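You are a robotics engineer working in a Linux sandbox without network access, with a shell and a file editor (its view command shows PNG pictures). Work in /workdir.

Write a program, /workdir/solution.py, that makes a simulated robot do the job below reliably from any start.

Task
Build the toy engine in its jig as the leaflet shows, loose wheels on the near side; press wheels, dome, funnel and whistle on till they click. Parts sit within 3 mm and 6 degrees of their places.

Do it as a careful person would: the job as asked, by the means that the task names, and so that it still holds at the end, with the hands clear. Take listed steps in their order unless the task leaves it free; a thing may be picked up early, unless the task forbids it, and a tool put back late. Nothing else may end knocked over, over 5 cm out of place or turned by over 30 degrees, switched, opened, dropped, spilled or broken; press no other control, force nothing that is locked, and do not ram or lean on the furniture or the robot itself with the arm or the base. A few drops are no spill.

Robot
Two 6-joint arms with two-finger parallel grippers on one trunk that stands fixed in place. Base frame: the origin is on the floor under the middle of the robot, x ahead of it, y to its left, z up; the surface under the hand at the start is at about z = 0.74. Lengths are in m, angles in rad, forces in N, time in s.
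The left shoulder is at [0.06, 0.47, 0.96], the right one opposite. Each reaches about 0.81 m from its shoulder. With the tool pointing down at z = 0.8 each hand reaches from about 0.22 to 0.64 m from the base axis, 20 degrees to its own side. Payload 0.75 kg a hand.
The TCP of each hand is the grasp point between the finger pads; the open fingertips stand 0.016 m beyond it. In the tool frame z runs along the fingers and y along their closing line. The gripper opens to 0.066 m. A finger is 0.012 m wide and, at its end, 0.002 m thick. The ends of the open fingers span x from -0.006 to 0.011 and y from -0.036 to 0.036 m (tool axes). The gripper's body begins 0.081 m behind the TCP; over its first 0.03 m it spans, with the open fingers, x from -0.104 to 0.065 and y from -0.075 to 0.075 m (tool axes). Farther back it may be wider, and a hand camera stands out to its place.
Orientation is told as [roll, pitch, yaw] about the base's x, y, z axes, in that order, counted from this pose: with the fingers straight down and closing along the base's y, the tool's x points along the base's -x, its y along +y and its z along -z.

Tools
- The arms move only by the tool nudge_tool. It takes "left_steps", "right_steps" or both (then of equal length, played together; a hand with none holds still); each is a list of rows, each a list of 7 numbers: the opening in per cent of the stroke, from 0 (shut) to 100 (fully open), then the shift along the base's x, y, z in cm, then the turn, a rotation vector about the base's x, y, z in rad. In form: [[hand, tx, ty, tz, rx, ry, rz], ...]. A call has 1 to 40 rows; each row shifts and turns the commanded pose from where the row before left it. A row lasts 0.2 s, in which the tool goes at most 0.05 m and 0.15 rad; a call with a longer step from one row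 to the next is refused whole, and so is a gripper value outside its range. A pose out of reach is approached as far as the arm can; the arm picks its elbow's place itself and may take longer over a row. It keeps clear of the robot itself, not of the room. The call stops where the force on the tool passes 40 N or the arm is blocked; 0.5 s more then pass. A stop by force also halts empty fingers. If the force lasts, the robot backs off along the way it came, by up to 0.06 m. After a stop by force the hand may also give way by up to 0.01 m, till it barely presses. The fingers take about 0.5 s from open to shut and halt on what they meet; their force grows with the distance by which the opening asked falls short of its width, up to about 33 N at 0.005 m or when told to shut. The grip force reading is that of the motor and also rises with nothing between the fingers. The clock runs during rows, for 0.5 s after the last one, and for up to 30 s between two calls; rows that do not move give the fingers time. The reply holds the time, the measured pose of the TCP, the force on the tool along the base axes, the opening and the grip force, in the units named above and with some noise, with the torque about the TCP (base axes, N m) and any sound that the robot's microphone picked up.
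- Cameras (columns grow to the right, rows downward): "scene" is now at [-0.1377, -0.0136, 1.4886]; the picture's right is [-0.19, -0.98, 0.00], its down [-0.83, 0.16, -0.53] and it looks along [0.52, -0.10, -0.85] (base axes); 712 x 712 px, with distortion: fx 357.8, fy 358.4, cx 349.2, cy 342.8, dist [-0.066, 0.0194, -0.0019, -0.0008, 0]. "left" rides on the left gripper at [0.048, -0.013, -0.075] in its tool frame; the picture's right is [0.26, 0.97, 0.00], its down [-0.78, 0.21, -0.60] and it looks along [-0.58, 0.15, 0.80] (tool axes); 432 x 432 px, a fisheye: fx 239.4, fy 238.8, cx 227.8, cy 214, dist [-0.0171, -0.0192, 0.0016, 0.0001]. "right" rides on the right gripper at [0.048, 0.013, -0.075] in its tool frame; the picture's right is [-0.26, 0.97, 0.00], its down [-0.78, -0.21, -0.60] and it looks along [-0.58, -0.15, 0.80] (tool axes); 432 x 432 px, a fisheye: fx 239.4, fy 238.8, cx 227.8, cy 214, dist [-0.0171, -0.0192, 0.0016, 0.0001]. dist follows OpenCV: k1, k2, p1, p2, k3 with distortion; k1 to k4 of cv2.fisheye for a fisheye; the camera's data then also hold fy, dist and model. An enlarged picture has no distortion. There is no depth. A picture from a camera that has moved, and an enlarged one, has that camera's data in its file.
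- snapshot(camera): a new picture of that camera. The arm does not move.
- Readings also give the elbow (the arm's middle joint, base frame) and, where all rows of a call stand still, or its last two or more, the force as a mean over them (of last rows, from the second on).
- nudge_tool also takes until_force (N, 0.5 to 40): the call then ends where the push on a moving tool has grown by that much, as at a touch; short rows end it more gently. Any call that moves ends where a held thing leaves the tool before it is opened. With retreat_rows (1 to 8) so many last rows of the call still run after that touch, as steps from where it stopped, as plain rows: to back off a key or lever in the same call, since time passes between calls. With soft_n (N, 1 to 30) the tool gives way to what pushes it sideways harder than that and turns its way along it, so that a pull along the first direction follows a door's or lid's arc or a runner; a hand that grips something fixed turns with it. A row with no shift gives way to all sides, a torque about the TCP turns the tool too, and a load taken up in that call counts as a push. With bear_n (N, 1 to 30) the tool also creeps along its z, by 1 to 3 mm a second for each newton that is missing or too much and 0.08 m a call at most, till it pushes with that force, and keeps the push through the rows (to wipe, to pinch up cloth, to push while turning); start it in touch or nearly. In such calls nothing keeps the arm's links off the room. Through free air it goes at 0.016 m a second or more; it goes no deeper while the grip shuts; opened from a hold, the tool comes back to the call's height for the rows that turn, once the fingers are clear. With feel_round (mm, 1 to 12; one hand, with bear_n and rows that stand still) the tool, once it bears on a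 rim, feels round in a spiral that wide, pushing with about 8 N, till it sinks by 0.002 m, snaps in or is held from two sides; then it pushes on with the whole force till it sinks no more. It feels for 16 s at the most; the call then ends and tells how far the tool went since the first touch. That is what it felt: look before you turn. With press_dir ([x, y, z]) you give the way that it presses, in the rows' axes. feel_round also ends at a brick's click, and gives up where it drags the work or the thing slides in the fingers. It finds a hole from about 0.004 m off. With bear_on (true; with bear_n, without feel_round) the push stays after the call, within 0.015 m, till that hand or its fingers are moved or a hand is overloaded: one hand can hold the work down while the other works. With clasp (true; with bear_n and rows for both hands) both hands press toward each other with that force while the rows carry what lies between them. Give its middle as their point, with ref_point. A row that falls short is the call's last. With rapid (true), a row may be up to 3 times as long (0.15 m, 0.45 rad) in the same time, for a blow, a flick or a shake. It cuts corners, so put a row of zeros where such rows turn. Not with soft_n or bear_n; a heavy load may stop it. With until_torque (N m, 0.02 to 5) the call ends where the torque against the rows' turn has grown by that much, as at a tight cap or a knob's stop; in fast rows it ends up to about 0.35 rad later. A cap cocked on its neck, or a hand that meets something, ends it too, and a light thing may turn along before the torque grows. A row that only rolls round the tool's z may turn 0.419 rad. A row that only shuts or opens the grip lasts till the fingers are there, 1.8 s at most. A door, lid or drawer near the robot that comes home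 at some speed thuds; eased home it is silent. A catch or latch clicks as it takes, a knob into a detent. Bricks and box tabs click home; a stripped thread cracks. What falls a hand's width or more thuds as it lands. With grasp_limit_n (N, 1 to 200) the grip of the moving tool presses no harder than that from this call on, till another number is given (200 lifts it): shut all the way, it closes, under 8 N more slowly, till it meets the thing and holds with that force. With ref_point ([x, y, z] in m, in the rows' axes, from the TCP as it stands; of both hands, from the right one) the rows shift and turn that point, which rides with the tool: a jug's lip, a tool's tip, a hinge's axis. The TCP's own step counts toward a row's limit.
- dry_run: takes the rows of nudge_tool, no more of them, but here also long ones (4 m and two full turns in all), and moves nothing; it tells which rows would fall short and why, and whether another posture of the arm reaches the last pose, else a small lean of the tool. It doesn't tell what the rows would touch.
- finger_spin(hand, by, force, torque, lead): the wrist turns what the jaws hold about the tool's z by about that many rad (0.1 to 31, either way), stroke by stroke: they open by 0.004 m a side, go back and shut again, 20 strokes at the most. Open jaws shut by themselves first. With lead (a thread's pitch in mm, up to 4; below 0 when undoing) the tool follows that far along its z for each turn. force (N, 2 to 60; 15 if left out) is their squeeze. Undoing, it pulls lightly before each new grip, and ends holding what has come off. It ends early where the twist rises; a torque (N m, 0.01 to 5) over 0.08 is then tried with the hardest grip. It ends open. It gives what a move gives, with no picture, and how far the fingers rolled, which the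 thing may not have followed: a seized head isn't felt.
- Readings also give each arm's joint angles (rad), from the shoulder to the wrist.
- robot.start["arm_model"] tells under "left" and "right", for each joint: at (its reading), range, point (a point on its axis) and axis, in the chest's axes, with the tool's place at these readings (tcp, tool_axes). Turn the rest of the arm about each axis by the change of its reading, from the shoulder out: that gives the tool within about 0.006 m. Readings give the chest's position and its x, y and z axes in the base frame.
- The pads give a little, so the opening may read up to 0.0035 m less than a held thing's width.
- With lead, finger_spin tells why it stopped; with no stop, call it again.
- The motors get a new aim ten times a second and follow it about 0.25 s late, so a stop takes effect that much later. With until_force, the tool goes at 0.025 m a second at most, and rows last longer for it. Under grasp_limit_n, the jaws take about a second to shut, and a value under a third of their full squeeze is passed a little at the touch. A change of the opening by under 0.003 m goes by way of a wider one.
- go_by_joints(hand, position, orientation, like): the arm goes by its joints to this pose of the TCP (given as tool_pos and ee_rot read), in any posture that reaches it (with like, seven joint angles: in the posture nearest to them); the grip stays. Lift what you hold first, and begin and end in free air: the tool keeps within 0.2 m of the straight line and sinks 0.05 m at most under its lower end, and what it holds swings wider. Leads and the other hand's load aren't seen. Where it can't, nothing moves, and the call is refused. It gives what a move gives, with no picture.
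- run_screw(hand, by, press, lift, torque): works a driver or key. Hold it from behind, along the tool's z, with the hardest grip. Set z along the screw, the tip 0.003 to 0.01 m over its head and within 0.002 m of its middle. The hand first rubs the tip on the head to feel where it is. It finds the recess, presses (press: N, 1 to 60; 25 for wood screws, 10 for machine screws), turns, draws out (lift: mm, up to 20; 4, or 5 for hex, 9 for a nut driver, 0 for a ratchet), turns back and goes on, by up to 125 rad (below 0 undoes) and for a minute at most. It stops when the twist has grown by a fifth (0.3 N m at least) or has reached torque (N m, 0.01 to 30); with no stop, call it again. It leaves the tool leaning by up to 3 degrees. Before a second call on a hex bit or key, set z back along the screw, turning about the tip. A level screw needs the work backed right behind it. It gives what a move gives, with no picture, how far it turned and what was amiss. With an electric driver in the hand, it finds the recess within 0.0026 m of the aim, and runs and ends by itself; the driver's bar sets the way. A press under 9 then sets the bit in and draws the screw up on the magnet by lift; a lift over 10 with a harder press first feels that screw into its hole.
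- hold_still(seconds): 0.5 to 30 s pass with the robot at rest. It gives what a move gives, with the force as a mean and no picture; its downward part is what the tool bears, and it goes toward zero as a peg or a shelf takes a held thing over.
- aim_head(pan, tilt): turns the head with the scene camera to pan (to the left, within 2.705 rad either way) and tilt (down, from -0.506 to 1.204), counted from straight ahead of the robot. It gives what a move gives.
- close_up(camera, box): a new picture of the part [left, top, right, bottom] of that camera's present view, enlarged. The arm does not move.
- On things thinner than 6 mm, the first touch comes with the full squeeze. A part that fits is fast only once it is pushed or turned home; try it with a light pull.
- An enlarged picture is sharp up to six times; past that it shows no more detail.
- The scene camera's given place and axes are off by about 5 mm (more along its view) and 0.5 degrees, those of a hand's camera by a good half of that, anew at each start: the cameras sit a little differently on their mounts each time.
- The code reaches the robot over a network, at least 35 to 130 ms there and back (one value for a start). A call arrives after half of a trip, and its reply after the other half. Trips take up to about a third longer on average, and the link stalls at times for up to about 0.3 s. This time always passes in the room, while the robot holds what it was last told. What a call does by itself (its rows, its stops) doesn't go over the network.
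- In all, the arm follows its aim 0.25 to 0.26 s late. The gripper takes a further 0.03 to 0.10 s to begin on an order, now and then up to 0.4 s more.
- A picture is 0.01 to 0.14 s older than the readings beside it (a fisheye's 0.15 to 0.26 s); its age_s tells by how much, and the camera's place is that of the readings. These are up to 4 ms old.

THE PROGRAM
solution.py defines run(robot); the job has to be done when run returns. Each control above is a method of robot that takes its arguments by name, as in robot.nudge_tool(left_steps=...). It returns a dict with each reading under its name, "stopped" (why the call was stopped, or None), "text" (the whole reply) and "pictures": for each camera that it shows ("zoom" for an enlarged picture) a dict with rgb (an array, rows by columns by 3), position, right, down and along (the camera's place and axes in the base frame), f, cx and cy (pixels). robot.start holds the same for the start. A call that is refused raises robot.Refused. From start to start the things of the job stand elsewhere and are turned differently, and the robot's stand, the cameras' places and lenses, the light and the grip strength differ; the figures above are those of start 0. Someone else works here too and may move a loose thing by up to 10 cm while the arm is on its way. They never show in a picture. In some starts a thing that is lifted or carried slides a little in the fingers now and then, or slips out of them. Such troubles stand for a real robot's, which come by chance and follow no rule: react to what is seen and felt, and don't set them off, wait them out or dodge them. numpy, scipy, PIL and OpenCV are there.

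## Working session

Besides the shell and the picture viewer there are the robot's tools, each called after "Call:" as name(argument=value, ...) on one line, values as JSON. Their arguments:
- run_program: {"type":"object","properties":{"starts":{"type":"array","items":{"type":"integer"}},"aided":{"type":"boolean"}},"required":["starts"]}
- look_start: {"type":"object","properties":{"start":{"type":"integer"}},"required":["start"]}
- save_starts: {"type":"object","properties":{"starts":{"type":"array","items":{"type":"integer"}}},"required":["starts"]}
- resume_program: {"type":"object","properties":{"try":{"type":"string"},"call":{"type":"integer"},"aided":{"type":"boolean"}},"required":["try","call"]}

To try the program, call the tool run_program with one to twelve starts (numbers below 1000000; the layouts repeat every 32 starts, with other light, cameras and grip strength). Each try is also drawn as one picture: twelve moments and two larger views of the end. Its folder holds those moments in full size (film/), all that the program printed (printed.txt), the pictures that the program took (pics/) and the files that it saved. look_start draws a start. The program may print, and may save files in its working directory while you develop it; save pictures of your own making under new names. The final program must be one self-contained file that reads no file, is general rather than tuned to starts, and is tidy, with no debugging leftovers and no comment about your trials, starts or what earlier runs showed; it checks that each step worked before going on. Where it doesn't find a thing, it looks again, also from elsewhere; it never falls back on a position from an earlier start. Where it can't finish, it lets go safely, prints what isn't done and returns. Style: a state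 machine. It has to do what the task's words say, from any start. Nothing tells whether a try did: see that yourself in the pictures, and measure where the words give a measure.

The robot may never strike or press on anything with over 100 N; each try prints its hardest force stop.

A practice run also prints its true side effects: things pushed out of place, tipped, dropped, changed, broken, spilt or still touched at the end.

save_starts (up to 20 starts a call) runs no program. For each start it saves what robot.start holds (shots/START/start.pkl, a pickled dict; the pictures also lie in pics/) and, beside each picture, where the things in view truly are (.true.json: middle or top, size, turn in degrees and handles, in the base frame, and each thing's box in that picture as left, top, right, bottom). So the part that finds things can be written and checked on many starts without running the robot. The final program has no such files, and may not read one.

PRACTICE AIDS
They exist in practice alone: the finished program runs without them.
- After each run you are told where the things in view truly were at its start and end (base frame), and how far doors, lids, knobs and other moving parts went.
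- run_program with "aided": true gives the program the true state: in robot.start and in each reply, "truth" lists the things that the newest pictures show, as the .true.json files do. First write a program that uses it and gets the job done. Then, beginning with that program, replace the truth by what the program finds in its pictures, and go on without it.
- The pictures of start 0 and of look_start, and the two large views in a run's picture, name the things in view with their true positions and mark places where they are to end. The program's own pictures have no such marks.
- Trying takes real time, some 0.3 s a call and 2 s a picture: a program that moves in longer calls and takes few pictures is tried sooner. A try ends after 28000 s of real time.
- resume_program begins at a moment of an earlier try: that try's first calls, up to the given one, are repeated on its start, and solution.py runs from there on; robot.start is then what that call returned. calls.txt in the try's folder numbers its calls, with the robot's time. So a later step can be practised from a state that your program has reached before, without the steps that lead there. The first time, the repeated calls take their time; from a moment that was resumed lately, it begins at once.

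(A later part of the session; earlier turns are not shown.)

```bash
cd /workdir && cat src/h_skills.py dev/dbg.py dev/build.py
```

```text
# ----------------------------------------------------------------------------- seeing

class Trouble(Exception):
    """A step did not work."""


class Eyes:
    """Keeps the world up to date with the head camera and the hands' cameras."""

    def __init__(self, link):
        self.link, self.mats = link, {}

    def head_view(self, world):
        view = View(self.link.call("snapshot", camera="scene")["pictures"]["scene"])
        view.balance(world.mat_points())
        return view

    def enlarged(self, whole, world, point, radius):
        """The head camera's enlarged view of a ball about a point."""
        half = min(whole.focal[0] * radius / norm(point - whole.eye), whole.size.min() / 2)
        u, v = whole.project(point).clip(half, whole.size - half)
        box = [int(u - half), int(v - half), int(u + half), int(v + half)]
        view = View(self.link.call("close_up", camera="scene", box=box)["pictures"]["zoom"])
        view.balance(world.mat_points(), whole.mat)
        return view

    def find_jig(self):
        """A world with the jig and the leaflet in it, or None."""
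        ahead = 0.7 * self.link.readings["head pan, tilt"][0]
        world = World(pose((0.48, ahead, TABLE)))
        whole = self.head_view(world)
        for offset in (0, 0.08, -0.08, 0.18, -0.18):
            world.jig = pose((0.48, ahead + offset, TABLE))
            world.jig = Match([whole], world.engine(), [], world.jig[:3, 3], spread_of((0.05, 0.05, 0), (0, 0, 0.03))).motion @ world.jig
            close = self.enlarged(whole, world, world.jig[:3, 3] + Z * 0.05, 0.19)
            match = Match([close], world.engine(), [], world.jig[:3, 3], spread_of((0.005, 0.005, 0), (0, 0, 0.02)))
            if match.score > 0.6:
                world.jig = match.motion @ world.jig
                break
        else:
            return None
        guesses = [shifted(world.jig, np.array([x, y, 0])) for x in (0.2, 0.3) for y in (-0.07, 0.07)]
        matches = [(Match([whole], [Body(LEAFLET, guess, "white")], world.engine(), guess[:3, 3],
                          spread_of((0.04, 0.04, 0), (0, 0, 0.15))), guess) for guess in guesses]
        match, guess = max(matches, key=lambda pair: pair[0].score)
        world.leaflet = match.motion @ guess
        return world

    def survey(self, world, fallen):
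        """Finds all loose parts anew with the head camera; those that it cannot see there are kept."""
        whole, jig = self.head_view(world), world.jig[:3, 3]
        views = [self.enlarged(whole, world, np.array([x, jig[1] + y, TABLE]), radius)
                 for x, radius in ((0.63, 0.25), (0.36, 0.26)) for y in (0, 0.38, -0.38)]
        known = world.fixtures() + world.engine()
        ground = Ground(views, jig[:2] - (0.245, 0.62), jig[:2] + (0.37, 0.62), known)
        hidden = [thing for thing in world.things if not thing.fitted and ground.hidden(thing)]
        world.things = [thing for thing in world.things if thing.fitted]
        world.things += ground.find(world.missing(), known, fallen)
        for thing in hidden:
            if thing.kind in world.missing() and all(norm(thing.middle - other.middle) > 0.02 for other in world.things):
                world.things.append(thing)

    def hand_view(self, arm, world):
        self.link.call("hold_still", seconds=0.5)
        arm.read()
        view = View(self.link.call("snapshot", camera=arm.hand)["pictures"][arm.hand])
        view.pose = arm.calibration.camera(arm.hand, arm.q)[0]
        view.balance(world.mat_points(), self.mats.get(arm.hand))
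        self.mats[arm.hand] = view.mat
        view.fingers = finger_bodies(arm.tool, arm.gap)
        return view

    @staticmethod
    def camera_spread(arm, shift, turn):
        """The likely motions of the world about the hand's camera."""
        doubt = 2 * arm.calibration.camera_doubt(arm.hand, arm.q) + np.diag(np.repeat([shift, turn], 3) ** 2)
        return np.linalg.cholesky(doubt)

    def sight_engine(self, arm, view, world, held=(), without=None):
        """Matches the engine and learns from it. Gives the motion from where it was believed to where it is seen."""
        hiders = view.fingers + list(held) + world.loose(without)
        match = Match([view], world.engine(without), hiders, view.eye, self.camera_spread(arm, 0.8 * MM, 0.003))
        view.matches = getattr(view, "matches", []) + [match]
        if match.score < 0.55 or match.count < 40:
            return None
        seen = inv(match.motion) @ view.pose
        arm.calibration.add_sighting(arm.hand, arm.q, seen, match.covariance)
        view.pose = arm.calibration.camera(arm.hand, arm.q)[0]
        view.fingers = finger_bodies(arm.tool, arm.gap)
        return view.pose @ inv(seen)

    def sight_fingers(self, arm, views_and_gaps):
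        """Learns the camera's mount from how it sees the fingers."""
        for view, gap in views_and_gaps:
            view.pose = arm.calibration.mount(arm.hand)
            match = Match([view], finger_bodies(np.eye(4), gap), [], view.eye, spread_of(3 * MM, 0.005))
            view.matches = [match]
            if match.score > 0.6:
                arm.calibration.add_mount(arm.hand, inv(match.motion) @ view.pose, match.covariance)

    def locate(self, arm, view, world, thing, doubt):
        """Matches a loose part where it is believed to lie. Tells whether it was there."""
        height = np.sqrt(arm.calibration.camera_doubt(arm.hand, arm.q)[2, 2] + (0.5 * MM) ** 2)
        turn = 0 if thing.kind.round and thing.upright else 10 * doubt
        match = Match([view], thing.bodies, view.fingers + world.bodies(thing), thing.middle,
                      spread_of((doubt, doubt, height), (0, 0, turn)))
        view.matches = getattr(view, "matches", []) + [match]
        if match.score < 0.62 or match.count < 15:
            return False
        thing.pose = match.motion @ thing.pose
        return True

    def search_near(self, view, world, thing, radius, fallen):
        """Looks for a part about the place where it was. Tells whether it was found."""
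        known = view.fingers + world.bodies(thing)
        ground = Ground([view], thing.middle[:2] - radius, thing.middle[:2] + radius, known)
        for other in ground.find([thing.kind], known, fallen):
            thing.pose = other.pose
            return True
        return False

    def sight_held(self, arm, view, world, thing, hold):
        """Matches the part in the fingers. Gives the hand's pose in the part's frame, or None."""
        tool = arm.tool
        for slide, swing in ((1.5 * MM, 0.03), (5 * MM, 0.2)):
            spread = np.kron(np.eye(2), tool[:3, :3]) @ spread_of((slide, 0.7 * MM, slide), (0.02, swing, 0.02))
            place = tool @ inv(hold)
            match = Match([view], thing.kind.bodies(place), view.fingers + world.bodies(thing),
                          apply(tool, (PAD_MIDDLE, 0, FINGERTIP - 3 * MM)), spread)
            view.matches = getattr(view, "matches", []) + [match]
            if match.score > 0.65:
                return inv(match.motion @ place) @ tool
        return None


# ----------------------------------------------------------------------------- handling

class Hands:
    """What the arms can do with the parts."""

    def __init__(self, link, eyes, arms, world):
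        self.link, self.eyes, self.arms, self.world = link, eyes, arms, world
        self.calibrated, self.out = set(), None

    def park(self):
        if self.out:
            self.travel(self.out, PARKING[self.out.hand])
            self.out = None

    def travel(self, arm, tool, held=None, hold=None, opening=None):
        """Takes the hand to a pose by a way that clears everything, once the other arm is out of the way."""
        if self.out is not arm:
            self.park()
            self.out = arm
        bodies = finger_bodies(np.eye(4), max(arm.opening, arm.gap, opening or 0)) + [Body(PALM, np.eye(4))]
        cluster = Cluster(bodies + (held.kind.bodies(inv(hold)) if held else []))
        goal = arm.calibration.joints(arm.hand, tool)
        if not np.isfinite(goal).all():
            raise Trouble("a pose is out of reach")
        route = Planner(self.world, self.arms, held).route(arm, cluster, goal, 0.02 if arm in self.calibrated else 0.045)
        arm.opening = arm.opening if opening is None else opening
        if not arm.swing(*route):
            raise Trouble("the arm was stopped on its way")

    def calibrate(self, arm):
        """Looks at the jig from the postures that tell the most about the arm, and at the fingers."""
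        random, jig = np.random.default_rng(0), self.world.jig[:3, 3]
        planner, postures = Planner(self.world, self.arms), []
        toward = unit((SHOULDERS[arm.hand] - jig) * (1, 1, 0))
        for _ in range(3000):
            place = jig + toward * random.uniform(0, 0.3) + random.uniform((-0.1, -0.1, 0.12), (0.1, 0.1, 0.26))
            tool = pose(place, rot(np.r_[random.normal(0, 0.45, 2), 0]) @ rot(Z * random.uniform(-np.pi, np.pi)) @ DOWN)
            camera, q = tool @ CAMERA_MOUNTS[arm.hand], arm.reach(tool)
            if strain(q) < 2 and camera[:3, 2] @ unit(jig + Z * 0.04 - camera[:3, 3]) > 0.88 and len(postures) < 150:
                room, height = planner.clearance(arm, hand_cluster(66), q, 0.05)
                postures += [(q, tool, norm(jig - camera[:3, 3]))] if room >= 0.05 and height > 0.11 else []

        def worth(posture):
            noise = np.repeat([posture[2] ** 2 * 0.01, posture[2] * 0.008], 3) ** 2
            return np.linalg.slogdet(arm.calibration.camera_doubt(arm.hand, posture[0]) / noise + np.eye(6))[1]

        seen, fingers = 0, []
        for gap in [FULL_GAP, 0.02, 0.04] * 4:
            if seen < 7 and postures:
                self.travel(arm, postures.pop(max(range(len(postures)), key=lambda k: worth(postures[k])))[1], opening=gap)
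                view = self.eyes.hand_view(arm, self.world)
                seen += self.eyes.sight_engine(arm, view, self.world) is not None
                self.eyes.sight_fingers(arm, [(view, arm.gap)])
        if seen < 4:
            raise Trouble(f"the {arm.hand} hand's camera does not find the jig")
        self.calibrated.add(arm)


import pickle,time,sys,traceback
from PIL import Image
np.set_printoptions(precision=2,suppress=True,linewidth=200)
_out=open('o.txt','w'); _t0=time.time(); _n=[0]; _L=[None]
def P(*a): print('%4.0f'%(_L[0].readings.get('clock',0) if _L[0] else 0),*a,file=_out,flush=True)
def mm(v): return np.round(np.asarray(v)*1e3,1)
_vi=View.__init__
def _view(self,p): _vi(self,p); self.rgb=np.asarray(p['rgb']); self.picture=p
View.__init__=_view
_mi=Match.__init__
def _match(self,views,bodies,hiders,pivot,spread,plain=False):
    _mi(self,views,bodies,hiders,pivot,spread,plain); v=views[0]
    if v.fisheye:
        o=Outline(v,bodies,hiders,self.motion); v.drawn=getattr(v,'drawn',[])+[(v.project(apply(self.motion,o.points)),o.rim,self.score)]
        im=cv2.resize(v.rgb,None,fx=1.5,fy=1.5,interpolation=cv2.INTER_CUBIC)
        for k,(uv,rim,sc) in enumerate(v.drawn):
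            col=[(0,255,0),(255,0,255),(0,255,255),(255,255,0)][k%4]
            for u,w in uv: cv2.circle(im,(int(((u+.5)*1.5-.5)*16),int(((w+.5)*1.5-.5)*16)),11,col,-1,cv2.LINE_AA,4)
            cv2.putText(im,'%.2f'%sc,(5,60+20*k),0,.6,col,2)
        Image.fromarray(im).save('v%03d.jpg'%v.number,quality=90)
Match.__init__=_match
_hv=Eyes.hand_view
def _hand_view(self,arm,world):
    v=_hv(self,arm,world); _n[0]+=1; v.number=_n[0]
    pickle.dump(dict(picture=v.picture,pose=v.pose,mat=v.mat,tool=arm.tool,gap=arm.gap,hand=arm.hand,jig=world.jig,leaflet=world.leaflet,things=[(t.kind.name,t.pose,t.fitted) for t in world.things]),open('v%03d.pkl'%v.number,'wb'))
    return v
Eyes.hand_view=_hand_view
def setup(robot):
    link=Link(robot); _L[0]=link; cal=Calibration(np.array([.48,0,.78])); arms={h:Arm(link,h,cal) for h in HANDS}; eyes=Eyes(link)
    for h,a in arms.items(): a.swing(a.reach(PARKING[h]))
    world=eyes.find_jig(); eyes.survey(world,False); P('jig',world.jig[:3,3],'missing',[k.name for k in world.missing()])
    pickle.dump((world.jig,world.leaflet,[(t.kind.name,t.pose) for t in world.things]),open('world.pkl','wb'))
    return link,arms,eyes,world,Hands(link,eyes,arms,world)
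_calls=[0]; _lc=Link.call
def _call(self,control,**a):
    r=_lc(self,control,**a); _calls[0]+=1
    extra=[l for l in r['text'].splitlines() if not l.startswith(('clock','left_','right_','chest','head','left joints allow','right joints allow'))]
    if control not in ('snapshot','close_up') and extra: P('#%d'%_calls[0],control,' | '.join(extra)[:260])
    return r
Link.call=_call
def save(H,tag,**more):
    w=H.world; c=H.arms['left'].calibration
    d=dict(calls=_calls[0],n=_n[0],jig=w.jig,leaflet=w.leaflet,things=[dict(vars(t),kind=t.kind.name) for t in w.things],cal=vars(c),mats=H.eyes.mats,readings={k:v for k,v in H.link.readings.items() if k not in('pictures','truth')},
        arms={h:{k:v for k,v in vars(a).items() if k not in('link','calibration')} for h,a in H.arms.items()},calibrated=[a.hand for a in H.calibrated],out=H.out and H.out.hand,more=more)
    pickle.dump(d,open('s_%s.pkl'%tag,'wb')); P('SAVED',tag,'call',_calls[0])
def restore(robot,path):
    d=pickle.load(open(path,'rb')); _calls[0]=d['calls']; _n[0]=d['n']
    link=Link.__new__(Link); link.robot=robot; link.sounds=[]; link.readings=dict(d['readings']); link.readings.update(robot.start); _L[0]=link
    cal=Calibration(d['cal']['pivot']); vars(cal).update(d['cal']); arms={h:Arm(link,h,cal) for h in HANDS}
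    for h,a in arms.items(): vars(a).update(d['arms'][h])
    eyes=Eyes(link); eyes.mats=d['mats']; w=World(d['jig']); w.leaflet=d['leaflet']; kinds={s.kind.name:s.kind for s in STEPS}
    for t in d['things']:
        n=Thing(kinds[t['kind']],t['pose']); vars(n).update(t,kind=n.kind); w.things.append(n)
    H=Hands(link,eyes,arms,w); H.calibrated={arms[h] for h in d['calibrated']}; H.out=arms.get(d['out'])
    return link,arms,eyes,w,H,d['more']
def zoom(H,point,radius=.09):
    whole=H.eyes.head_view(H.world); return H.eyes.enlarged(whole,H.world,point,radius)
def true(H,name,near=None):
    t=[t for t in H.link.readings.get('truth',{}).get('things',[]) if name in t['name']] if isinstance(H.link.readings.get('truth'),dict) else [t for t in H.link.readings.get('truth',[]) if name in t['name']]
    if near is not None: t=[x for x in t if norm(np.array(x['centre'])-near)<.05]
    return [{k:v for k,v in x.items() if k not in('box','name')} for x in t]
import sys,glob
s=''.join(open(f).read() for f in sorted(glob.glob('/workdir/src/*.py')))
for f in sys.argv[1:]: s+='\n'+open('/workdir/dev/'+f).read()
open('/workdir/solution.py','w').write(s.rstrip('\n')+'\n')
compile(s,'solution.py','exec'); print(len(s.splitlines()),'lines')
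```

```bash
cd /workdir && cat dev/sk.py; cat dev/e19.py dev/e17.py dev/plan_test.py
```

```text
def tol(x,y,z,a): return np.array([x*MM,y*MM,z*MM,a,a,a])
def pick(H,thing,choice):
    arm,grasp,world,eyes=choice.arm,choice.grasp,H.world,H.eyes
    turn=inv(thing.pose)@choice.place
    H.travel(arm,shifted(choice.tool,Z*HOVER),opening=grasp.opening)
    for height,doubt in ((0.02,3*MM),(0,1*MM)):
        view=eyes.hand_view(arm,world); old=thing.pose
        ok=eyes.locate(arm,view,world,thing,doubt)
        P('locate v%d'%view.number,ok,'%.2f'%view.matches[-1].score,mm(difference(thing.pose,old)),'z',mm(thing.pose[2,3]-TABLE))
        if not ok and height:
            ok=eyes.search_near(view,world,thing,.13,False); P('search',ok,mm(difference(thing.pose,old)))
            return None
        target=thing.pose@turn@grasp.tool
        arm.glide(shifted(target,Z*(height or .004)))
    arm.settle(shifted(target,Z*.004),tol(1.2,1.2,3,.03))
    ok=arm.settle(target,tol(1,1,.8,.03),np.array([PAD_MIDDLE,0,FINGERTIP]))
    P('at grasp',ok,mm(arm.miss(target,np.zeros(3))))
    arm.set_gap(0); arm.set_gap(0)
    P('closed gap',mm(arm.gap),'miss',mm(arm.miss(target,np.zeros(3))),H.link.readings[arm.hand+'_gripper_force'])
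    hold=inv(thing.pose@turn)@arm.tool
    d=difference(hold,grasp.tool); c=grasp.tool[:3,1]
    hold=stepped(grasp.tool,np.r_[d[:3]-c*(d[:3]@c),c*(d[3:]@c)])
    arm.shift(Z*0.04); P('lifted gap',mm(arm.gap))
    return hold
def above(H,thing,step,choice,hold,gap=.012):
    arm,world,eyes=choice.arm,H.world,H.eyes
    seat=pose(-Z*step.short)@choice.place
    H.travel(arm,pose(step.entry*(step.travel+gap))@seat@hold,thing,hold)
    return look(H,arm,thing,seat,hold)
def look(H,arm,thing,seat,hold):
    world,eyes=H.world,H.eyes
    view=eyes.hand_view(arm,world)
    new=eyes.sight_held(arm,view,world,thing,hold)
    P('held v%d'%view.number,new is not None,'%.2f'%view.matches[-1].score,mm(difference(inv(new),inv(hold))) if new is not None else '','gap',mm(arm.gap))
    hold=hold if new is None else new
    fix=eyes.sight_engine(arm,view,world,thing.kind.bodies(arm.tool@inv(hold)),thing)
    P('engine',fix is not None,'%.2f'%view.matches[-1].score,view.matches[-1].count,mm(difference(fix@seat,seat)) if fix is not None else '')
    return (seat if fix is None else fix@seat),hold
def advance(H,arm,seat,hold,entry,point,start,end,stride,limit=4*MM):
    """point in the part's frame"""
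    p=apply(inv(hold),point); h=start
    while True:
        h-=stride
        miss=arm.miss(seat@hold,p); lat=miss[:3]-entry*(miss[:3]@entry)
        arm.shift(-entry*stride+lat*.5)
        miss=arm.miss(seat@hold,p); left=-miss[:3]@entry; lag=(apply(arm.tool,p)-apply(arm.steered,p))@entry
        P(' adv left',mm(left),'lag',mm(lag),'miss',mm(miss),'F',H.link.readings[arm.hand+'_force'],'gap',mm(arm.gap))
        if lag>limit or left<end: return left
def T(H,near):
    return [(x['centre'],x['tilt'],x['yaw']) for n in('axle','wheel') for x in true(H,n,near) if (x['size'][2]>.03)==(n=='axle')]
def sight_axle(H,arm,view,thing,held=(),tilt=.05):
    w=H.world; R=w.jig[:3,:3]; pivot=apply(w.jig,(.02,apply(inv(w.jig),thing.middle)[1],.028))
    sp=np.array([[.5*MM,0,0,0,0,0],[tilt*.015,0,0,0,tilt,0],[0,.3*MM,0,0,0,0],[0,0,0,0,0,.01],[0,0,.2*MM,0,0,0]]).T
    m=Match([view],thing.bodies,view.fingers+list(held)+w.bodies(thing),pivot,np.kron(np.eye(2),R)@sp,True)
    p=m.motion@thing.pose
    P('axle v%d'%view.number,'%.2f'%m.score,m.count,'tip',mm(apply(inv(w.jig)@p,(0,0,.066))),'tilt %.1f'%np.degrees(np.arcsin(p[2,2])))
    return p
def take(H,step,hands,ok=lambda p:True):
    for n in range(3):
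        plans=[(Planner(H.world,{h:H.arms[h] for h in hands},t).plan(t,step),t) for t in H.world.things if t.kind is step.kind and not t.fitted]
        plan,thing=min([p for p in plans if p[0] and p[0][3]],key=lambda p:p[0][0])
        P('PLAN',plan[0],thing.pose[:3,3],'tool z',plan[1].tool[:3,2],plan[2].tool[:3,2],'x',plan[2].tool[:3,0])
        hold=pick(H,thing,plan[1])
        if hold is not None: return thing,plan[2],hold
def lay_axle(H,step):
    thing,choice,hold=take(H,step,['left']); a=choice.arm; world=H.world
    off=pose(X*.003); choice.place=off@choice.place
    seat,hold=above(H,thing,step,choice,hold,.012); p=np.array([0,0,.032]); pt=apply(inv(hold),p)
    a.glide(pose(Z*.028)@seat@hold); a.settle(pose(Z*.026)@seat@hold,tol(1,.8,3,.015),pt)
    a.glide(pose(Z*.010)@seat@hold,.008); a.settle(pose(Z*.008)@seat@hold,tol(1,.6,2,.012),pt)
    advance(H,a,seat,hold,Z,p,.008,.002,.003,3*MM); seat=inv(off)@seat
    advance(H,a,pose(Z*.0005)@seat,hold,X,p,.004,-.003,.002,2*MM)
    a.settle(pose(Z*.0003-X*min(0,a.miss(seat@hold,pt)[0]*-1))@seat@hold,tol(1,.6,.8,.02),pt,3)
    H.link.call('snapshot',camera='left'); P('before release',mm(a.miss(seat@hold,pt)),T(H,thing.middle*0+seat[:3,3]))
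    a.set_gap(.013); thing.pose,thing.fitted=world.jig@step.place,True
    a.shift(-X*.015+Z*.01); view=H.eyes.hand_view(a,world); H.eyes.sight_engine(a,view,world,(),thing)
    thing.pose=sight_axle(H,a,view,thing); P('after',T(H,seat[:3,3]))
    return thing

def steer(H,a,target,pt,tolr,tag=''):
    miss=a.miss(target,pt); a.follow([a.goal+a.correction(miss,pt,tolr)]); return a.miss(target,pt)
def thread(H,a,thing,ax,seat,hold):
    world,eyes=H.world,H.eyes
    side=np.sign((a.calibration.camera(a.hand,a.q)[0][:3,3]-a.tool[:3,3])[1])
    a.glide(pose(-X*.025+Z*.015+Y*-.036*side)@seat@hold)
    view=eyes.hand_view(a,world); new=eyes.sight_held(a,view,world,thing,hold); P('held',view.number,mm(difference(inv(new),inv(hold)))); hold=new
    held=thing.kind.bodies(a.tool@inv(hold)); fix=eyes.sight_engine(a,view,world,held,thing); ax.pose=sight_axle(H,a,view,ax,held,.03); P(T(H,ax.middle))
    d=ax.pose[:3,2]; tip=apply(ax.pose,(0,0,.066)); s=np.sign(seat[:3,2]@d); inner=Z*(0 if s>0 else .012)
    R=rot(turn_between(seat[:3,2]*s,d))@seat[:3,:3]; mouth=pose(tip-R@inner-Z*.0005,R); pt=apply(inv(hold),inner)
    at=lambda h: pose(d*h)@mouth@hold
    a.glide(at(.012)); a.settle(at(.008),tol(2,1,1,.015),pt,4)
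    h=.008
    for n in range(22):
        m=steer(H,a,at(h-.002),pt,tol(.6,.2,.2,.005)); m=a.miss(at(0),pt); h=-m[:3]@d; lat=m[:3]+d*h
        H.link.call('snapshot',camera='left') if h<.002 else 0
        P(' h',mm(h),'lat',mm(lat[1:]),'ang',mm(m[4:]),[x for x in T(H,ax.middle) if abs(x[0][1]-ax.middle[1]+.013)<.02] if h<.002 else '')
        if .0005<h<.003 and norm(lat)>.0008: h+=.002
        if h<-.0105: break
    return hold,mouth
def peek(H,a,point,r=.013):
    v=View(H.link.call('snapshot',camera=a.hand)['pictures'][a.hand]); v.pose=a.calibration.camera(a.hand,a.q)[0]
    u,w=v.project(point); h=int(v.focal[0]*r/norm(point-v.eye)); return H.link.call('close_up',camera=a.hand,box=[int(u)-h,int(w)-h,int(u)+h,int(w)+h])
def prelook(H,a,thing,ax,seat,hold,tilt=.03):
    world,eyes=H.world,H.eyes
    a.glide(pose(-X*.025+Z*.015+Y*.036)@seat@hold)
    view=eyes.hand_view(a,world); new=eyes.sight_held(a,view,world,thing,hold); P('held',view.number,mm(difference(inv(new),inv(hold)))); hold=new
    held=thing.kind.bodies(a.tool@inv(hold)); fix=eyes.sight_engine(a,view,world,held,thing); ax.pose=sight_axle(H,a,view,ax,held,tilt); return hold
def TT(H,ax): return [x[:2] for x in T(H,ax.middle) if abs(x[0][1]-ax.middle[1]+.013)<.02]
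def enter(H,a,ax,seat,hold,depth,peeks=False):
    d=ax.pose[:3,2]; tip=apply(ax.pose,(0,0,.066)); s=np.sign(seat[:3,2]@d); inner=Z*(0 if s>0 else .012)
    R=rot(turn_between(seat[:3,2]*s,d))@seat[:3,:3]; mouth=pose(tip-R@inner,R); pt=apply(inv(hold),inner)
    at=lambda h: pose(d*h)@mouth@hold
    a.glide(at(.013)); a.settle(at(.009),tol(2,1,1,.015),pt,4)
    h=.009; log=[]
    for n in range(22):
        m=steer(H,a,at(h-.002),pt,tol(.6,.2,.2,.005)); m=a.miss(at(0),pt); h=-m[:3]@d; lat=m[:3]+d*h
        if h<.004: log.append('%.1f:%s'%(h*1e3,mm(lat[1:])))
        if peeks and h<.004: peek(H,a,apply(a.tool@inv(hold),Z*.006))
        if h<-depth: break
    H.link.call('snapshot',camera='left'); t=TT(H,ax); e=round(39-1e3*(t[0][0][0]-t[1][0][0])) if len(t)==2 else None
    P('ENTER',*log,'ang',mm(m[4:]),t,'e',e)
    return e,at
class Bore:
    colour='red'
    def __init__(s,place): s.pose=place
    def hides(s,eye,points,skin=0):
        back=inv(s.pose); eye,points=apply(back,eye),apply(back,points); rays=points-eye
        at=[eye+rays*((z-eye[2])/rays[:,2:]).clip(0,1) for z in (.7*MM,11.3*MM)]
        return np.linalg.norm(np.array(at)[...,:2],axis=-1).max(0)>4.15*MM
FACE=Shape().holes(9.5,[(0,0)],0,12).holes(5.2,[(0,0)],0,12)
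def hand_zoom(H,a,view,point,r):
    u,w=view.project(point); h=max(36,int(view.focal[0]*r/norm(point-view.eye)))
    z=View(H.link.call('close_up',camera=a.hand,box=[int(u)-h,int(w)-h,int(u)+h,int(w)+h])['pictures']['zoom'])
    z.pose=view.pose@inv(View(view.picture).pose)@z.pose; z.mat=view.mat; z.fingers=view.fingers
    _n[0]+=1; z.number=_n[0]
    return z
def ring(a,z,hold):
    place=a.tool@inv(hold); m=Match([z],[Body(FACE,place,'red')],[],place[:3,3],spread_of(.6*MM,0),True)
    return (inv(m.motion@place)@a.tool if m.score>.5 else hold),m.score
def thread(H,a,thing,ax,seat,hold):
    world,eyes=H.world,H.eyes; y=apply(inv(world.jig),ax.middle)[1]
    a.glide(pose(-X*.025+Z*.042)@seat@hold)
    view=eyes.hand_view(a,world); hold=eyes.sight_held(a,view,world,thing,hold)
    held=thing.kind.bodies(a.tool@inv(hold)); eyes.sight_engine(a,view,world,held,thing)
    z=hand_zoom(H,a,view,apply(ax.pose,(0,0,.06)),.016); tilt=.04
    sp=np.array([[.5*MM,0,0,0,0,0],[tilt*.015,0,0,0,tilt,0],[0,.4*MM,0,0,0,0],[0,0,0,0,0,.01],[0,0,.2*MM,0,0,0]]).T
    m=Match([z],ax.bodies[1:],z.fingers+held+world.bodies(ax),apply(world.jig,(.02,y,.028)),sp,True); ax.pose=m.motion@ax.pose
    P('tip %.2f'%m.score,mm(apply(inv(world.jig)@ax.pose,(0,0,.066))),'tilt %.1f'%np.degrees(np.arcsin(ax.pose[2,2])),TT(H,ax))
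    def at(h):
        d=ax.pose[:3,2]; return pose(apply(ax.pose,(0,0,.066+h)),rot(turn_between(seat[:3,2],d))@seat[:3,:3])@hold
    a.glide(at(.014)); pt=inv(hold)[:3,3]; a.settle(at(.009),tol(2,1,1,.015),pt,4)
    for n in range(14):
        view=eyes.hand_view(a,world); z=hand_zoom(H,a,view,apply(a.tool@inv(hold),Z*.006),.013); hold,sc=ring(a,z,hold); pt=inv(hold)[:3,3]
        m=Match([z],ax.bodies[1:],[Bore(a.tool@inv(hold))],apply(ax.pose,(0,0,.066)),spread_of((.2*MM,.8*MM,1.2*MM),0),True)
        if m.score>.45: ax.pose=m.motion@ax.pose
        ms=a.miss(at(0),pt); d=ax.pose[:3,2]; h=-ms[:3]@d; lat=ms[:3]+d*h
        P(' v%d ring %.2f tip %.2f h'%(z.number,sc,m.score),mm(h),'lat',mm(lat[1:]),'ang',mm(ms[4:]),mm(apply(inv(world.jig)@ax.pose,(0,0,.066))),TT(H,ax))
        if m.score<.45: raise Trouble('no tip')
        if h<-.003: break
        goal=max(h-.004,.0015) if h>.0025 else h-.002 if norm(lat)<.0008 else h
        a.follow([a.goal+a.correction(a.miss(at(goal),pt),pt,tol(.6,.2,.2,.005))],soft_n=30)
    start=a.tool; end=pose(X*.001+Z*.0005)@seat@hold
    for share in (.25,.5,.75,1):
        goal=stepped(start,difference(end,start)*share)
        a.follow([a.goal+a.correction(a.miss(goal,pt),pt,tol(.6,.2,.2,.005))],soft_n=30); H.link.call('snapshot',camera='left'); P(' deep',mm(a.miss(end,pt)),TT(H,ax))
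    a.set_gap(.054); a.shift(-a.tool[:3,2]*.03); thing.pose=seat; thing.fitted=True
    view=eyes.hand_view(a,world); P(TT(H,ax)); a.shift(Z*.05)
def sight_x(H,a,view,thing):
    w=H.world; m=Match([view],thing.bodies[:1],view.fingers+w.bodies(thing),thing.middle,spread_of((2*MM,.4*MM,.4*MM),0))
    thing.pose=m.motion@thing.pose; return m.score
def pinch_poses(H,a,y,roll,z):
    w=H.world; out=[]; pl=Planner(w,H.arms); 
    pl.obstacles=Cluster(w.fixtures()+w.loose()+[Body(JIG,w.jig)])
    for lean in np.arange(-50,51,5):
        for side in (1,-1):
            R=rot(Y*-roll)@rot(X*lean*DEG)@rot(Z*side*np.pi/2)@DOWN
            near=np.array([PAD_MIDDLE,np.sign(-R[0,1])*.0329,FINGERTIP])
            tool=w.jig@pose(np.array([-.033,y,z])-R@near,R); q=a.reach(tool)
            if np.isfinite(strain(q)):
                room,h=pl.clearance(a,hand_cluster(66),q,.012); out.append((float(strain(q))+(lean/45)**2+3*(1-room/.012)**3,lean,side,round(room*1e3,1),tool,near))
    out.sort(key=lambda r:r[0]); P([(round(o[0],2),)+o[1:4] for o in out[:5]]); return out[0][4:]
def pair(H,y):
    w=H.world; f=[t for t in w.things if t.fitted and abs(apply(inv(w.jig),t.middle)[1]-y)<.01]
    return [t for t in f if t.kind is AXLE][0],[t for t in f if t.kind is WHEEL][0]
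def look_pair(H,a,ax,wh):
    w=H.world; view=H.eyes.hand_view(a,w); H.eyes.sight_engine(a,view,w); s=[sight_x(H,a,view,t) for t in (ax,wh)]
    xs=apply(inv(w.jig),[ax.pose[:3,3],apply(wh.pose,Z*.012)])[:,0]; P('pair v%d'%view.number,np.round(s,2),mm(xs),'L',mm(xs[0]-xs[1]),TT(H,ax)); return xs
def rolled(H,a,y,roll=21*DEG):
    w=H.world; out=[]; pl=Planner(w,H.arms)
    for lean in np.arange(-30,31,5):
        for side in (1,-1):
            R=rot(X*lean*DEG)@rot(Y*-roll)@rot(Z*side*np.pi/2)@DOWN
            far=np.array([PAD_MIDDLE,np.sign(R[0,1])*.0329,FINGERTIP])
            tool=w.jig@pose(np.array([0,y,.033])+rot(X*lean*DEG)@Z*.022-R@far,R); q=a.reach(shifted(tool,X*.027))
            if np.isfinite(strain(q)):
                room,h=pl.clearance(a,Cluster([Body(PALM,np.eye(4))]),q,.012); out.append((float(strain(q))+(lean/45)**2+3*(1-room/.012)**3,int(lean),side,float(round(room*1e3,1)),tool,far))
    out.sort(key=lambda r:r[0]); P([(round(float(o[0]),2),)+o[1:4] for o in out[:2]]); return out[0][4:]
def run(robot):
    link,arms,eyes,world,H,m=restore(robot,'/workdir/runs/027_start5/s_hover.pkl'); a=arms['left']; y=-.052
    ax,wh=pair(H,y); xs=[.035,-.033]
    tool,far=rolled(H,a,y,17*DEG)
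    t=shifted(tool,X*(xs[0]-.0065)); a.glide(shifted(t,Z*.005-X*.001)); a.settle(shifted(t,Z*.002),tol(.5,1,.5,.01),far)
    def tip(): return apply(inv(world.jig)@a.tool,far*np.array([1,a.gap/.0658,1]))
    def show(tag):
        link.call('snapshot',camera='left'); s=np.array([1,-1,1]); g=np.array([1,a.gap/.0658,1])
        P(tag,'far',mm(tip()),'near',mm(apply(inv(world.jig)@a.tool,far*g*s)),'lag',mm(a.tool[:3,3]-a.steered[:3,3]),'gap',mm(a.gap),link.readings['left_gripper_force'],link.readings['left_force'],TT(H,ax))
    show('start'); goal=tip()
    for n in range(8):
        e=(goal-tip())*(1,1,0); a.shift(-Z*.0015+e*1.0-X*.0007*(n>0)); show('press')
    save(H,'pressed')
    for f in (5,8,11,14):
        a.set_gap(.058,grasp_limit_n=f); show('close %d'%f)
        if link.heard('snap') or a.gap<.061: break
    a.shift(Z*.008); show('relax')
    a.set_gap(FULL_GAP,grasp_limit_n=200); show('open')
    a.shift(Z*.012); show('up'); a.shift(Z*.03); look_pair(H,a,ax,wh)
def run(robot):
    link,arms,eyes,world,H,m=restore(robot,'/workdir/runs/017_start5/s_wheel.pkl'); a=arms['left']
    hold=m['hold']; base=pose(-X*.035+Z*.01)@m['seat']@hold; a.glide(base); log=[]; rnd=np.random.default_rng(0); o=dict(soft_n=30); pt=np.array([0,0,.012])
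    for name,length,shares in (('12x1',.012,[1]),('12x3',.012,[1/3,2/3,1]),('6x1',.006,[1])):
        for vary in (1,):
            for n in range(10):
                end=shifted(base,rnd.uniform(-.004,.004,3)*vary)
                a.follow(a.reach(np.array([shifted(end,-X*(length+.012))]*2+[shifted(end,-X*length)])),**o)
                q0,g0=a.q.copy(),a.goal.copy(); t=link.readings['clock']
                a.follow(a.reach(np.array([shifted(end,-X*length*(1-s)) for s in shares])),**o)
                q1=a.q.copy(); miss=a.miss(end,pt); 
                if n<2: P(name,link.readings['clock']-t); link.call('hold_still',seconds=1); a.read()
                log.append((name,vary,g0,q0,a.goal.copy(),q1,miss,a.q.copy()))
    for step in (.001,.002,.003):
      for rep in range(2):
        a.glide(shifted(base,-X*.012),**o); ms=[]
        for n in range(12):
            end=shifted(base,-X*.012+X*step*(n+1)); a.glide(end,**o); ms.append(a.miss(end,pt))
        P('steps',step,'\n',mm(ms).T[:3])
    pickle.dump(log,open('log.pkl','wb'))
exec(open('/workdir/dev/lib.py').read())
S,W=pickle.load(open('/workdir/tmp/col.pkl','rb'))
class FL:
    readings={}
def fake_arms(jig):
    cal=Calibration(jig[:3,3]); arms={}
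    for h in HANDS:
        a=Arm.__new__(Arm); a.hand=h; a.calibration=cal; a.q=a.goal=a.reach(PARKING[h]); arms[h]=a
    return arms
def lean(c): return round(np.degrees(np.arccos(-c.tool[2,2])))
def why(w,arms,t,step):
    P=Planner(w,arms,t); k=t.kind
    picks=P.every(k,lambda a,g:P.pick(a,g,k,t.pose)); fits=P.every(k,lambda a,g:P.fit(a,g,step))
    def raw(places,lift,gap):
        r=[]
        for a in arms.values():
            for g in grasps_of(k):
                c=P.posture_costs(a,g,places,lift)
                for i in np.flatnonzero(np.isfinite(c))[:6]: r.append(P.clearance(a,hand_cluster(round(getattr(g,gap)/MM)),a.reach(places[i]@g.tool),.01))
        return (len(r),np.round(np.array(max(r,key=min))*1e3,1).tolist()) if r else 0
    return f'[at {t.middle[:2]} picks {len(picks)} {raw(t.pose@k.symmetries,Z*HOVER,"opening") if not picks else ""} fits {len(fits)} {raw(pose(Z*step.short)@w.jig@step.place@k.symmetries,step.entry*(step.travel+.015),"release") if not fits else ""}]'
if __name__=='__main__':
  print({k.name:len(grasps_of(k)) for k in KINDS})
  for st in map(int,sys.argv[1:]):
    w=World(W[st][0]); w.leaflet=W[st][1]; w.things=[Thing(kind_of(n),p) for n,p in W[st][2]]; arms=fake_arms(w.jig); t0=time.time(); out=[]
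    for step in STEPS:
        for n in range(4):
            c=[t for t in w.things if t.kind is step.kind and not t.fitted]
            if not c: out.append(step.kind.name+' none'); break
            t=c[0]; p=Planner(w,arms,t).plan(t,step)
            if p is None: out.append(f'{step.kind.name} NOPLAN '+why(w,arms,t,step)); t.fitted=True; t.pose=w.jig@step.place; break
            out.append(f'{step.kind.name[:4]} {p[1].arm.hand[0]}{lean(p[1])}>{lean(p[2])} {p[1].cost:.1f}+{p[2].cost:.1f}'+('' if p[3] else ' RELAY'))
            if p[3]: t.fitted=True; t.pose=w.jig@step.place; break
            t.pose=p[2].place
    print(st,'%.0fs'%(time.time()-t0),'\n   '.join(o for o in out if 'NOPLAN' in o) if os.environ.get('Q') else '; '.join(out))
```

View /workdir/start0/pics/000_scene.png

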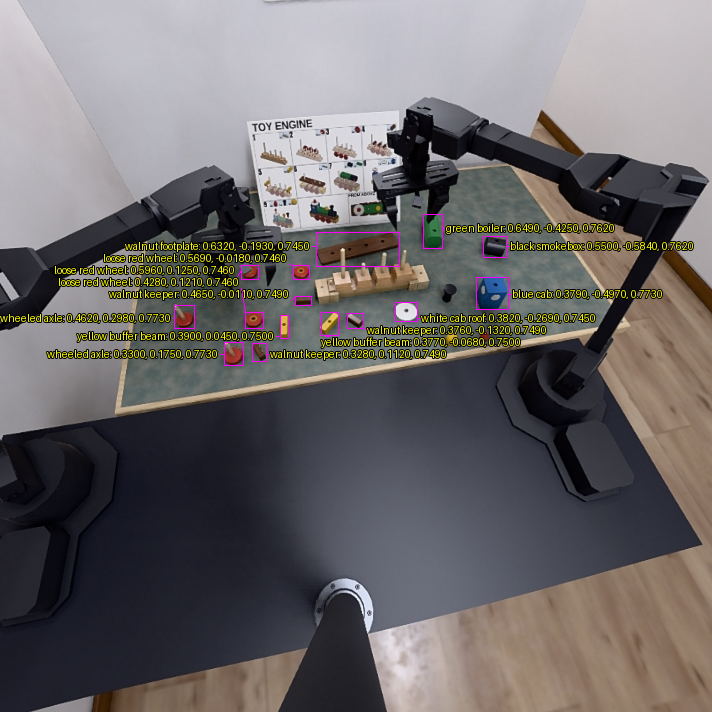

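```bash
cd /workdir && ls runs tmp runs/028_start5 runs/028_start5/pics | head -150; cat runs/028_start5/o.txt; cat dev/lib.py dev/mont.py
```

```text
runs:
002_start0
003_start1
004_start0
005_start0
006_start0
006_start1
006_start10
006_start2
006_start5
006_start8
007_start0
007_start1
008_start0
009_start0
010_start0
011_start0
011_start1
012_start1
012_start3
012_start4
012_start6
012_start7
012_start9
013_start5
014_start5
015_start5
016_start5
017_start5
018_start5
019_start5
020_start5
021_start5
022_start5
023_start5
024_start5
025_start5
026_start5
027_start5
028_start5

runs/028_start5:
calls.txt
film
film.png
o.txt
pics
printed.txt
s_pressed.pkl
solution.py
v040.jpg
v040.pkl

runs/028_start5/pics:
245_left.json
245_left.png
251_left.json
251_left.png
253_left.json
253_left.png
255_left.json
255_left.png
257_left.json
257_left.png
259_left.json
259_left.png
261_left.json
261_left.png
263_left.json
263_left.png
265_left.json
265_left.png
268_left.json
268_left.png
270_left.json
270_left.png
272_left.json
272_left.png
274_left.json
274_left.png
276_left.json
276_left.png
279_left.json
279_left.png

tmp:
Ts.pkl
col.pkl
colc.pkl
fing.pkl
fing3.pkl
jigfits.pkl
jigpos.py
m.png
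m1.png
t.py
 290 [(0.04, -5, -1, 12.0), (0.07, -10, -1, 11.2)]
 294 start far [ 29.  -50.3  56.6] near [-34.3 -52.3  37.3] lag [ 0.8 -1.6  2. ] gap 66.2 0.0 [-0.9, 2.0, 1.6] [([0.432, -0.003, 0.773], 90), ([0.403, -0.003, 0.772], 90)]
 295 press far [ 27.7 -50.9  55.7] near [-35.6 -52.8  36.5] lag [-0.6 -2.1  2.5] gap 66.2 0.0 [-4.0, 6.4, 1.1] [([0.432, -0.003, 0.773], 90), ([0.403, -0.003, 0.772], 90)]
 296 press far [ 28.6 -50.3  54.7] near [-34.7 -52.2  35.3] lag [-0.3 -2.1  2.9] gap 66.2 0.1 [-0.5, 1.8, 2.5] [([0.432, -0.003, 0.773], 88), ([0.403, -0.003, 0.774], 89)]
 297 press far [ 29.2 -49.6  54.1] near [-34.1 -51.4  34.7] lag [ 0.4 -1.6  3.8] gap 66.2 0.1 [0.4, -0.4, 3.3] [([0.432, -0.003, 0.774], 87), ([0.403, -0.003, 0.775], 89)]
 298 press far [ 29.8 -49.3  53.8] near [-33.5 -51.1  34.3] lag [ 1.9 -0.6  5. ] gap 66.2 0.1 [0.6, -0.3, 3.9] [([0.432, -0.003, 0.774], 86), ([0.403, -0.003, 0.776], 88)]
 299 press far [ 29.8 -49.6  53.6] near [-33.4 -51.3  34. ] lag [3.4 0.1 6.3] gap 66.2 0.1 [0.2, 2.2, 4.9] [([0.432, -0.003, 0.774], 85), ([0.403, -0.003, 0.776], 88)]
 300 press far [ 29.8 -50.2  53.5] near [-33.4 -52.2  33.9] lag [4.9 0.1 7.6] gap 66.2 0.0 [1.3, 0.3, 6.3] [([0.432, -0.003, 0.774], 85), ([0.403, -0.003, 0.777], 88)]
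 300 press far [ 30.1 -50.6  53.4] near [-33.  -52.6  33.5] lag [ 6.7 -0.2  9.1] gap 66.2 0.9 [1.9, -1.9, 8.0] [([0.432, -0.003, 0.774], 85), ([0.403, -0.003, 0.777], 89)]
 301 press far [ 29.6 -50.2  53.7] near [-33.4 -52.4  33.6] lag [ 8.1 -0.2 10.7] gap 66.2 0.2 [4.8, -5.1, 2.0] [([0.432, -0.003, 0.774], 85), ([0.403, -0.003, 0.777], 88)]
 301 SAVED pressed call 233
 303 close 5 far [ 19.2 -53.1  51.6] near [-35.9 -54.9  34.6] lag [ 1.7 -2.8 10.2] gap 57.7 0.7 [3.8, -6.1, -0.8] [([0.433, -0.003, 0.773], 90), ([0.403, -0.002, 0.772], 90)]
 304 relax far [ 17.5 -51.1  51.9] near [-37.8 -52.4  35.4] lag [ 0.  -0.8  2.8] gap 57.7 0.1 [1.3, -1.1, -3.7] [([0.433, -0.003, 0.773], 90), ([0.403, -0.002, 0.772], 91)]
 305 open far [ 20.6 -51.8  53.8] near [-42.6 -53.3  34.9] lag [-0.7 -1.6  3.5] gap 66.0 0.0 [0.8, -0.4, -3.3] [([0.433, -0.003, 0.773], 90), ([0.403, -0.002, 0.772], 90)]
 306 up far [ 20.6 -51.   62.3] near [-42.6 -52.7  43.5] lag [-0.8 -1.   0. ] gap 66.0 0.0 [0.7, -1.8, -3.5] [([0.433, -0.003, 0.773], 90), ([0.403, -0.002, 0.772], 90)]
 309 pair v40 [0.   0.87] [ 35.  -33.2] L 68.2 [([0.433, -0.003, 0.773], 90), ([0.403, -0.002, 0.772], 90)]
import os; os.environ['OMP_NUM_THREADS']='1'; os.environ['OPENBLAS_NUM_THREADS']='1'
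import glob,json,pickle,time,sys
from PIL import Image
for _f in sorted(glob.glob('/workdir/src/*.py')): exec(compile(open(_f).read(),_f,'exec'))
np.set_printoptions(precision=2,suppress=True,linewidth=170)
def load(run,n):
    f=glob.glob(f'/workdir/runs/{run}/pics/{n:03d}_*.png' if isinstance(n,int) else f'/workdir/runs/{run}/pics/{n}.png')[0]
    p=json.load(open(f[:-4]+'.json')); p['rgb']=np.array(Image.open(f).convert('RGB')); return p
def names_of(run): return [f.split('/')[-1][:-4] for f in sorted(glob.glob(f'/workdir/runs/{run}/pics/*.png'))]
def tile(ims,cols,out='/workdir/tmp/m.png'):
    while len(ims)%cols: ims=ims+[ims[0]*0]
    Image.fromarray(np.vstack([np.hstack(ims[i:i+cols]) for i in range(0,len(ims),cols)])).save(out)
def dots(im,uv,col,s=1,r=12):
    for u,w in uv: cv2.circle(im,(int(((u+.5)*s-.5)*16),int(((w+.5)*s-.5)*16)),r,col,-1,cv2.LINE_AA,4)
KINDS=list(dict.fromkeys(s.kind for s in STEPS))
def kind_of(name): return next((k for k in KINDS[::-1] if name.endswith(k.name)),None)
def truth(st):
    d={}
    for f in sorted(glob.glob(f'/workdir/shots/{st}/pics/*.true.json')):
        for t in json.load(open(f))['things']: d[t['name'],tuple(t['centre'])]=t
    return list(d.values())
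def overlay(v,rgb,bodies,s=1,hiders=(),im=None,col=(0,255,0)):
    if im is None: im=cv2.resize(rgb,None,fx=s,fy=s,interpolation=cv2.INTER_CUBIC)
    o=Outline(v,bodies,list(hiders),np.eye(4),spacing=4/s); dots(im,v.project(o.points),col,s,11); return im
def hand_views(run,ns):
    out=[]
    for n in ns:
        d=pickle.load(open(f'/workdir/runs/{run}/v{n:03d}.pkl','rb')); v=View(d['picture']); v.pose=d['pose']; v.mat=d['mat']; v.rgb=np.asarray(d['picture']['rgb'])
        w=World(d['jig']); w.leaflet=d['leaflet']
        for nm,p,f in d['things']: t=Thing(kind_of(nm),p); t.fitted=f; w.things.append(t)
        v.fingers=finger_bodies(d['tool'],d['gap']); v.world=w; v.tool=d['tool']; v.gap=d['gap']; v.n=n; out.append(v)
    return out
def register(v,s=.004,a=.02):
    m=Match([v],v.world.engine(),v.fingers+v.world.loose(),v.eye,spread_of(s,a)); v.pose=inv(m.motion)@v.pose; v.fingers=finger_bodies(inv(m.motion)@v.tool,v.gap); return m.score
def mm(v): return np.round(np.asarray(v)*1e3,1)
import sys,glob
from PIL import Image, ImageDraw
def mont(files,cols,size,out='/workdir/tmp/m.png'):
    rows=(len(files)+cols-1)//cols
    W=Image.new('RGB',(cols*size,rows*size))
    for i,f in enumerate(files):
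        im=Image.open(f).convert('RGB'); s=size/max(im.size); im=im.resize((int(im.size[0]*s),int(im.size[1]*s)),Image.LANCZOS)
        ImageDraw.Draw(im).text((3,3),f.split('/')[-1][:-4],fill=(255,0,255))
        W.paste(im,((i%cols)*size,(i//cols)*size))
    W.save(out)
if __name__=='__main__':
    cols,size,d=int(sys.argv[1]),int(sys.argv[2]),sys.argv[3]
    fs=[]
    for a in sys.argv[4:]:
        if a.isdigit(): fs+=sorted(glob.glob(f'{d}/pics/{int(a):03d}_*.png'))
        else: fs+=sorted(glob.glob(f'{d}/{a}'))
    mont(fs,cols,size)
```

```bash
cd /workdir && for r in 002_start0 003_start1 004_start0 005_start0 007_start0 008_start0 009_start0 010_start0 011_start0; do echo $r $(ls runs/$r/pics | wc -l) $(ls runs/$r/pics | grep zoom | head -12 | tr '\n' ' '); done; head -c 2500 runs/009_start0/o.txt; echo; head -c 2500 runs/010_start0/o.txt
```

```text
002_start0 20 003_zoom.json 003_zoom.png 004_zoom.json 004_zoom.png 005_zoom.json 005_zoom.png 006_zoom.json 006_zoom.png 007_zoom.json 007_zoom.png 008_zoom.json 008_zoom.png
003_start1 6
004_start0 46 004_zoom.json 004_zoom.png 005_zoom.json 005_zoom.png 006_zoom.json 006_zoom.png 010_zoom.json 010_zoom.png 011_zoom.json 011_zoom.png 012_zoom.json 012_zoom.png
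005_start0 66 003_zoom.json 003_zoom.png 004_zoom.json 004_zoom.png 005_zoom.json 005_zoom.png 007_zoom.json 007_zoom.png 008_zoom.json 008_zoom.png 009_zoom.json 009_zoom.png
007_start0 6
008_start0 6
009_start0 6
010_start0 6
011_start0 6
head: cannot open 'runs/009_start0/o.txt' for reading: No such file or directory
head: cannot open 'runs/010_start0/o.txt' for reading: No such file or directory
```

```bash
cd /workdir && python3 dev/mont.py 3 300 runs/002_start0 3 4 5 6 7 8 && for r in 009_start0 010_start0 011_start0 013_start5 014_start5 ; do echo == $r; head -c 1500 runs/$r/printed.txt; done; ls runs/0{09,10,11}*
```

```text
== 009_start0
== 010_start0
clock: 74.7
left_tool_pos: [0.2474, 0.5486, 1.1159]
left_ee_rot: [0.004, 0.007, 0.002]
left_force: [0.0, -0.5, 0.1]
left_ft_torque: [0.02, 0.0, 0.02]
left_finger_gap: 0.0657
left_gripper_force: 0.1
left_joint angles: [-0.391, -0.49, 0.0, 1.85, -0.007, 1.789, -0.391]
left_elbow: [-0.0218, 0.4364, 1.2
== 011_start0
== 013_start5
== 014_start5
runs/009_start0:
calls.txt
film
film.png
log.pkl
pics
printed.txt
solution.py

runs/010_start0:
calls.txt
film
film.png
log.pkl
pics
printed.txt
solution.py

runs/011_start0:
calls.txt
film
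film.png
log.pkl
o.txt
pics
printed.txt
solution.py

runs/011_start1:
calls.txt
film
film.png
log.pkl
o.txt
pics
printed.txt
solution.py
```

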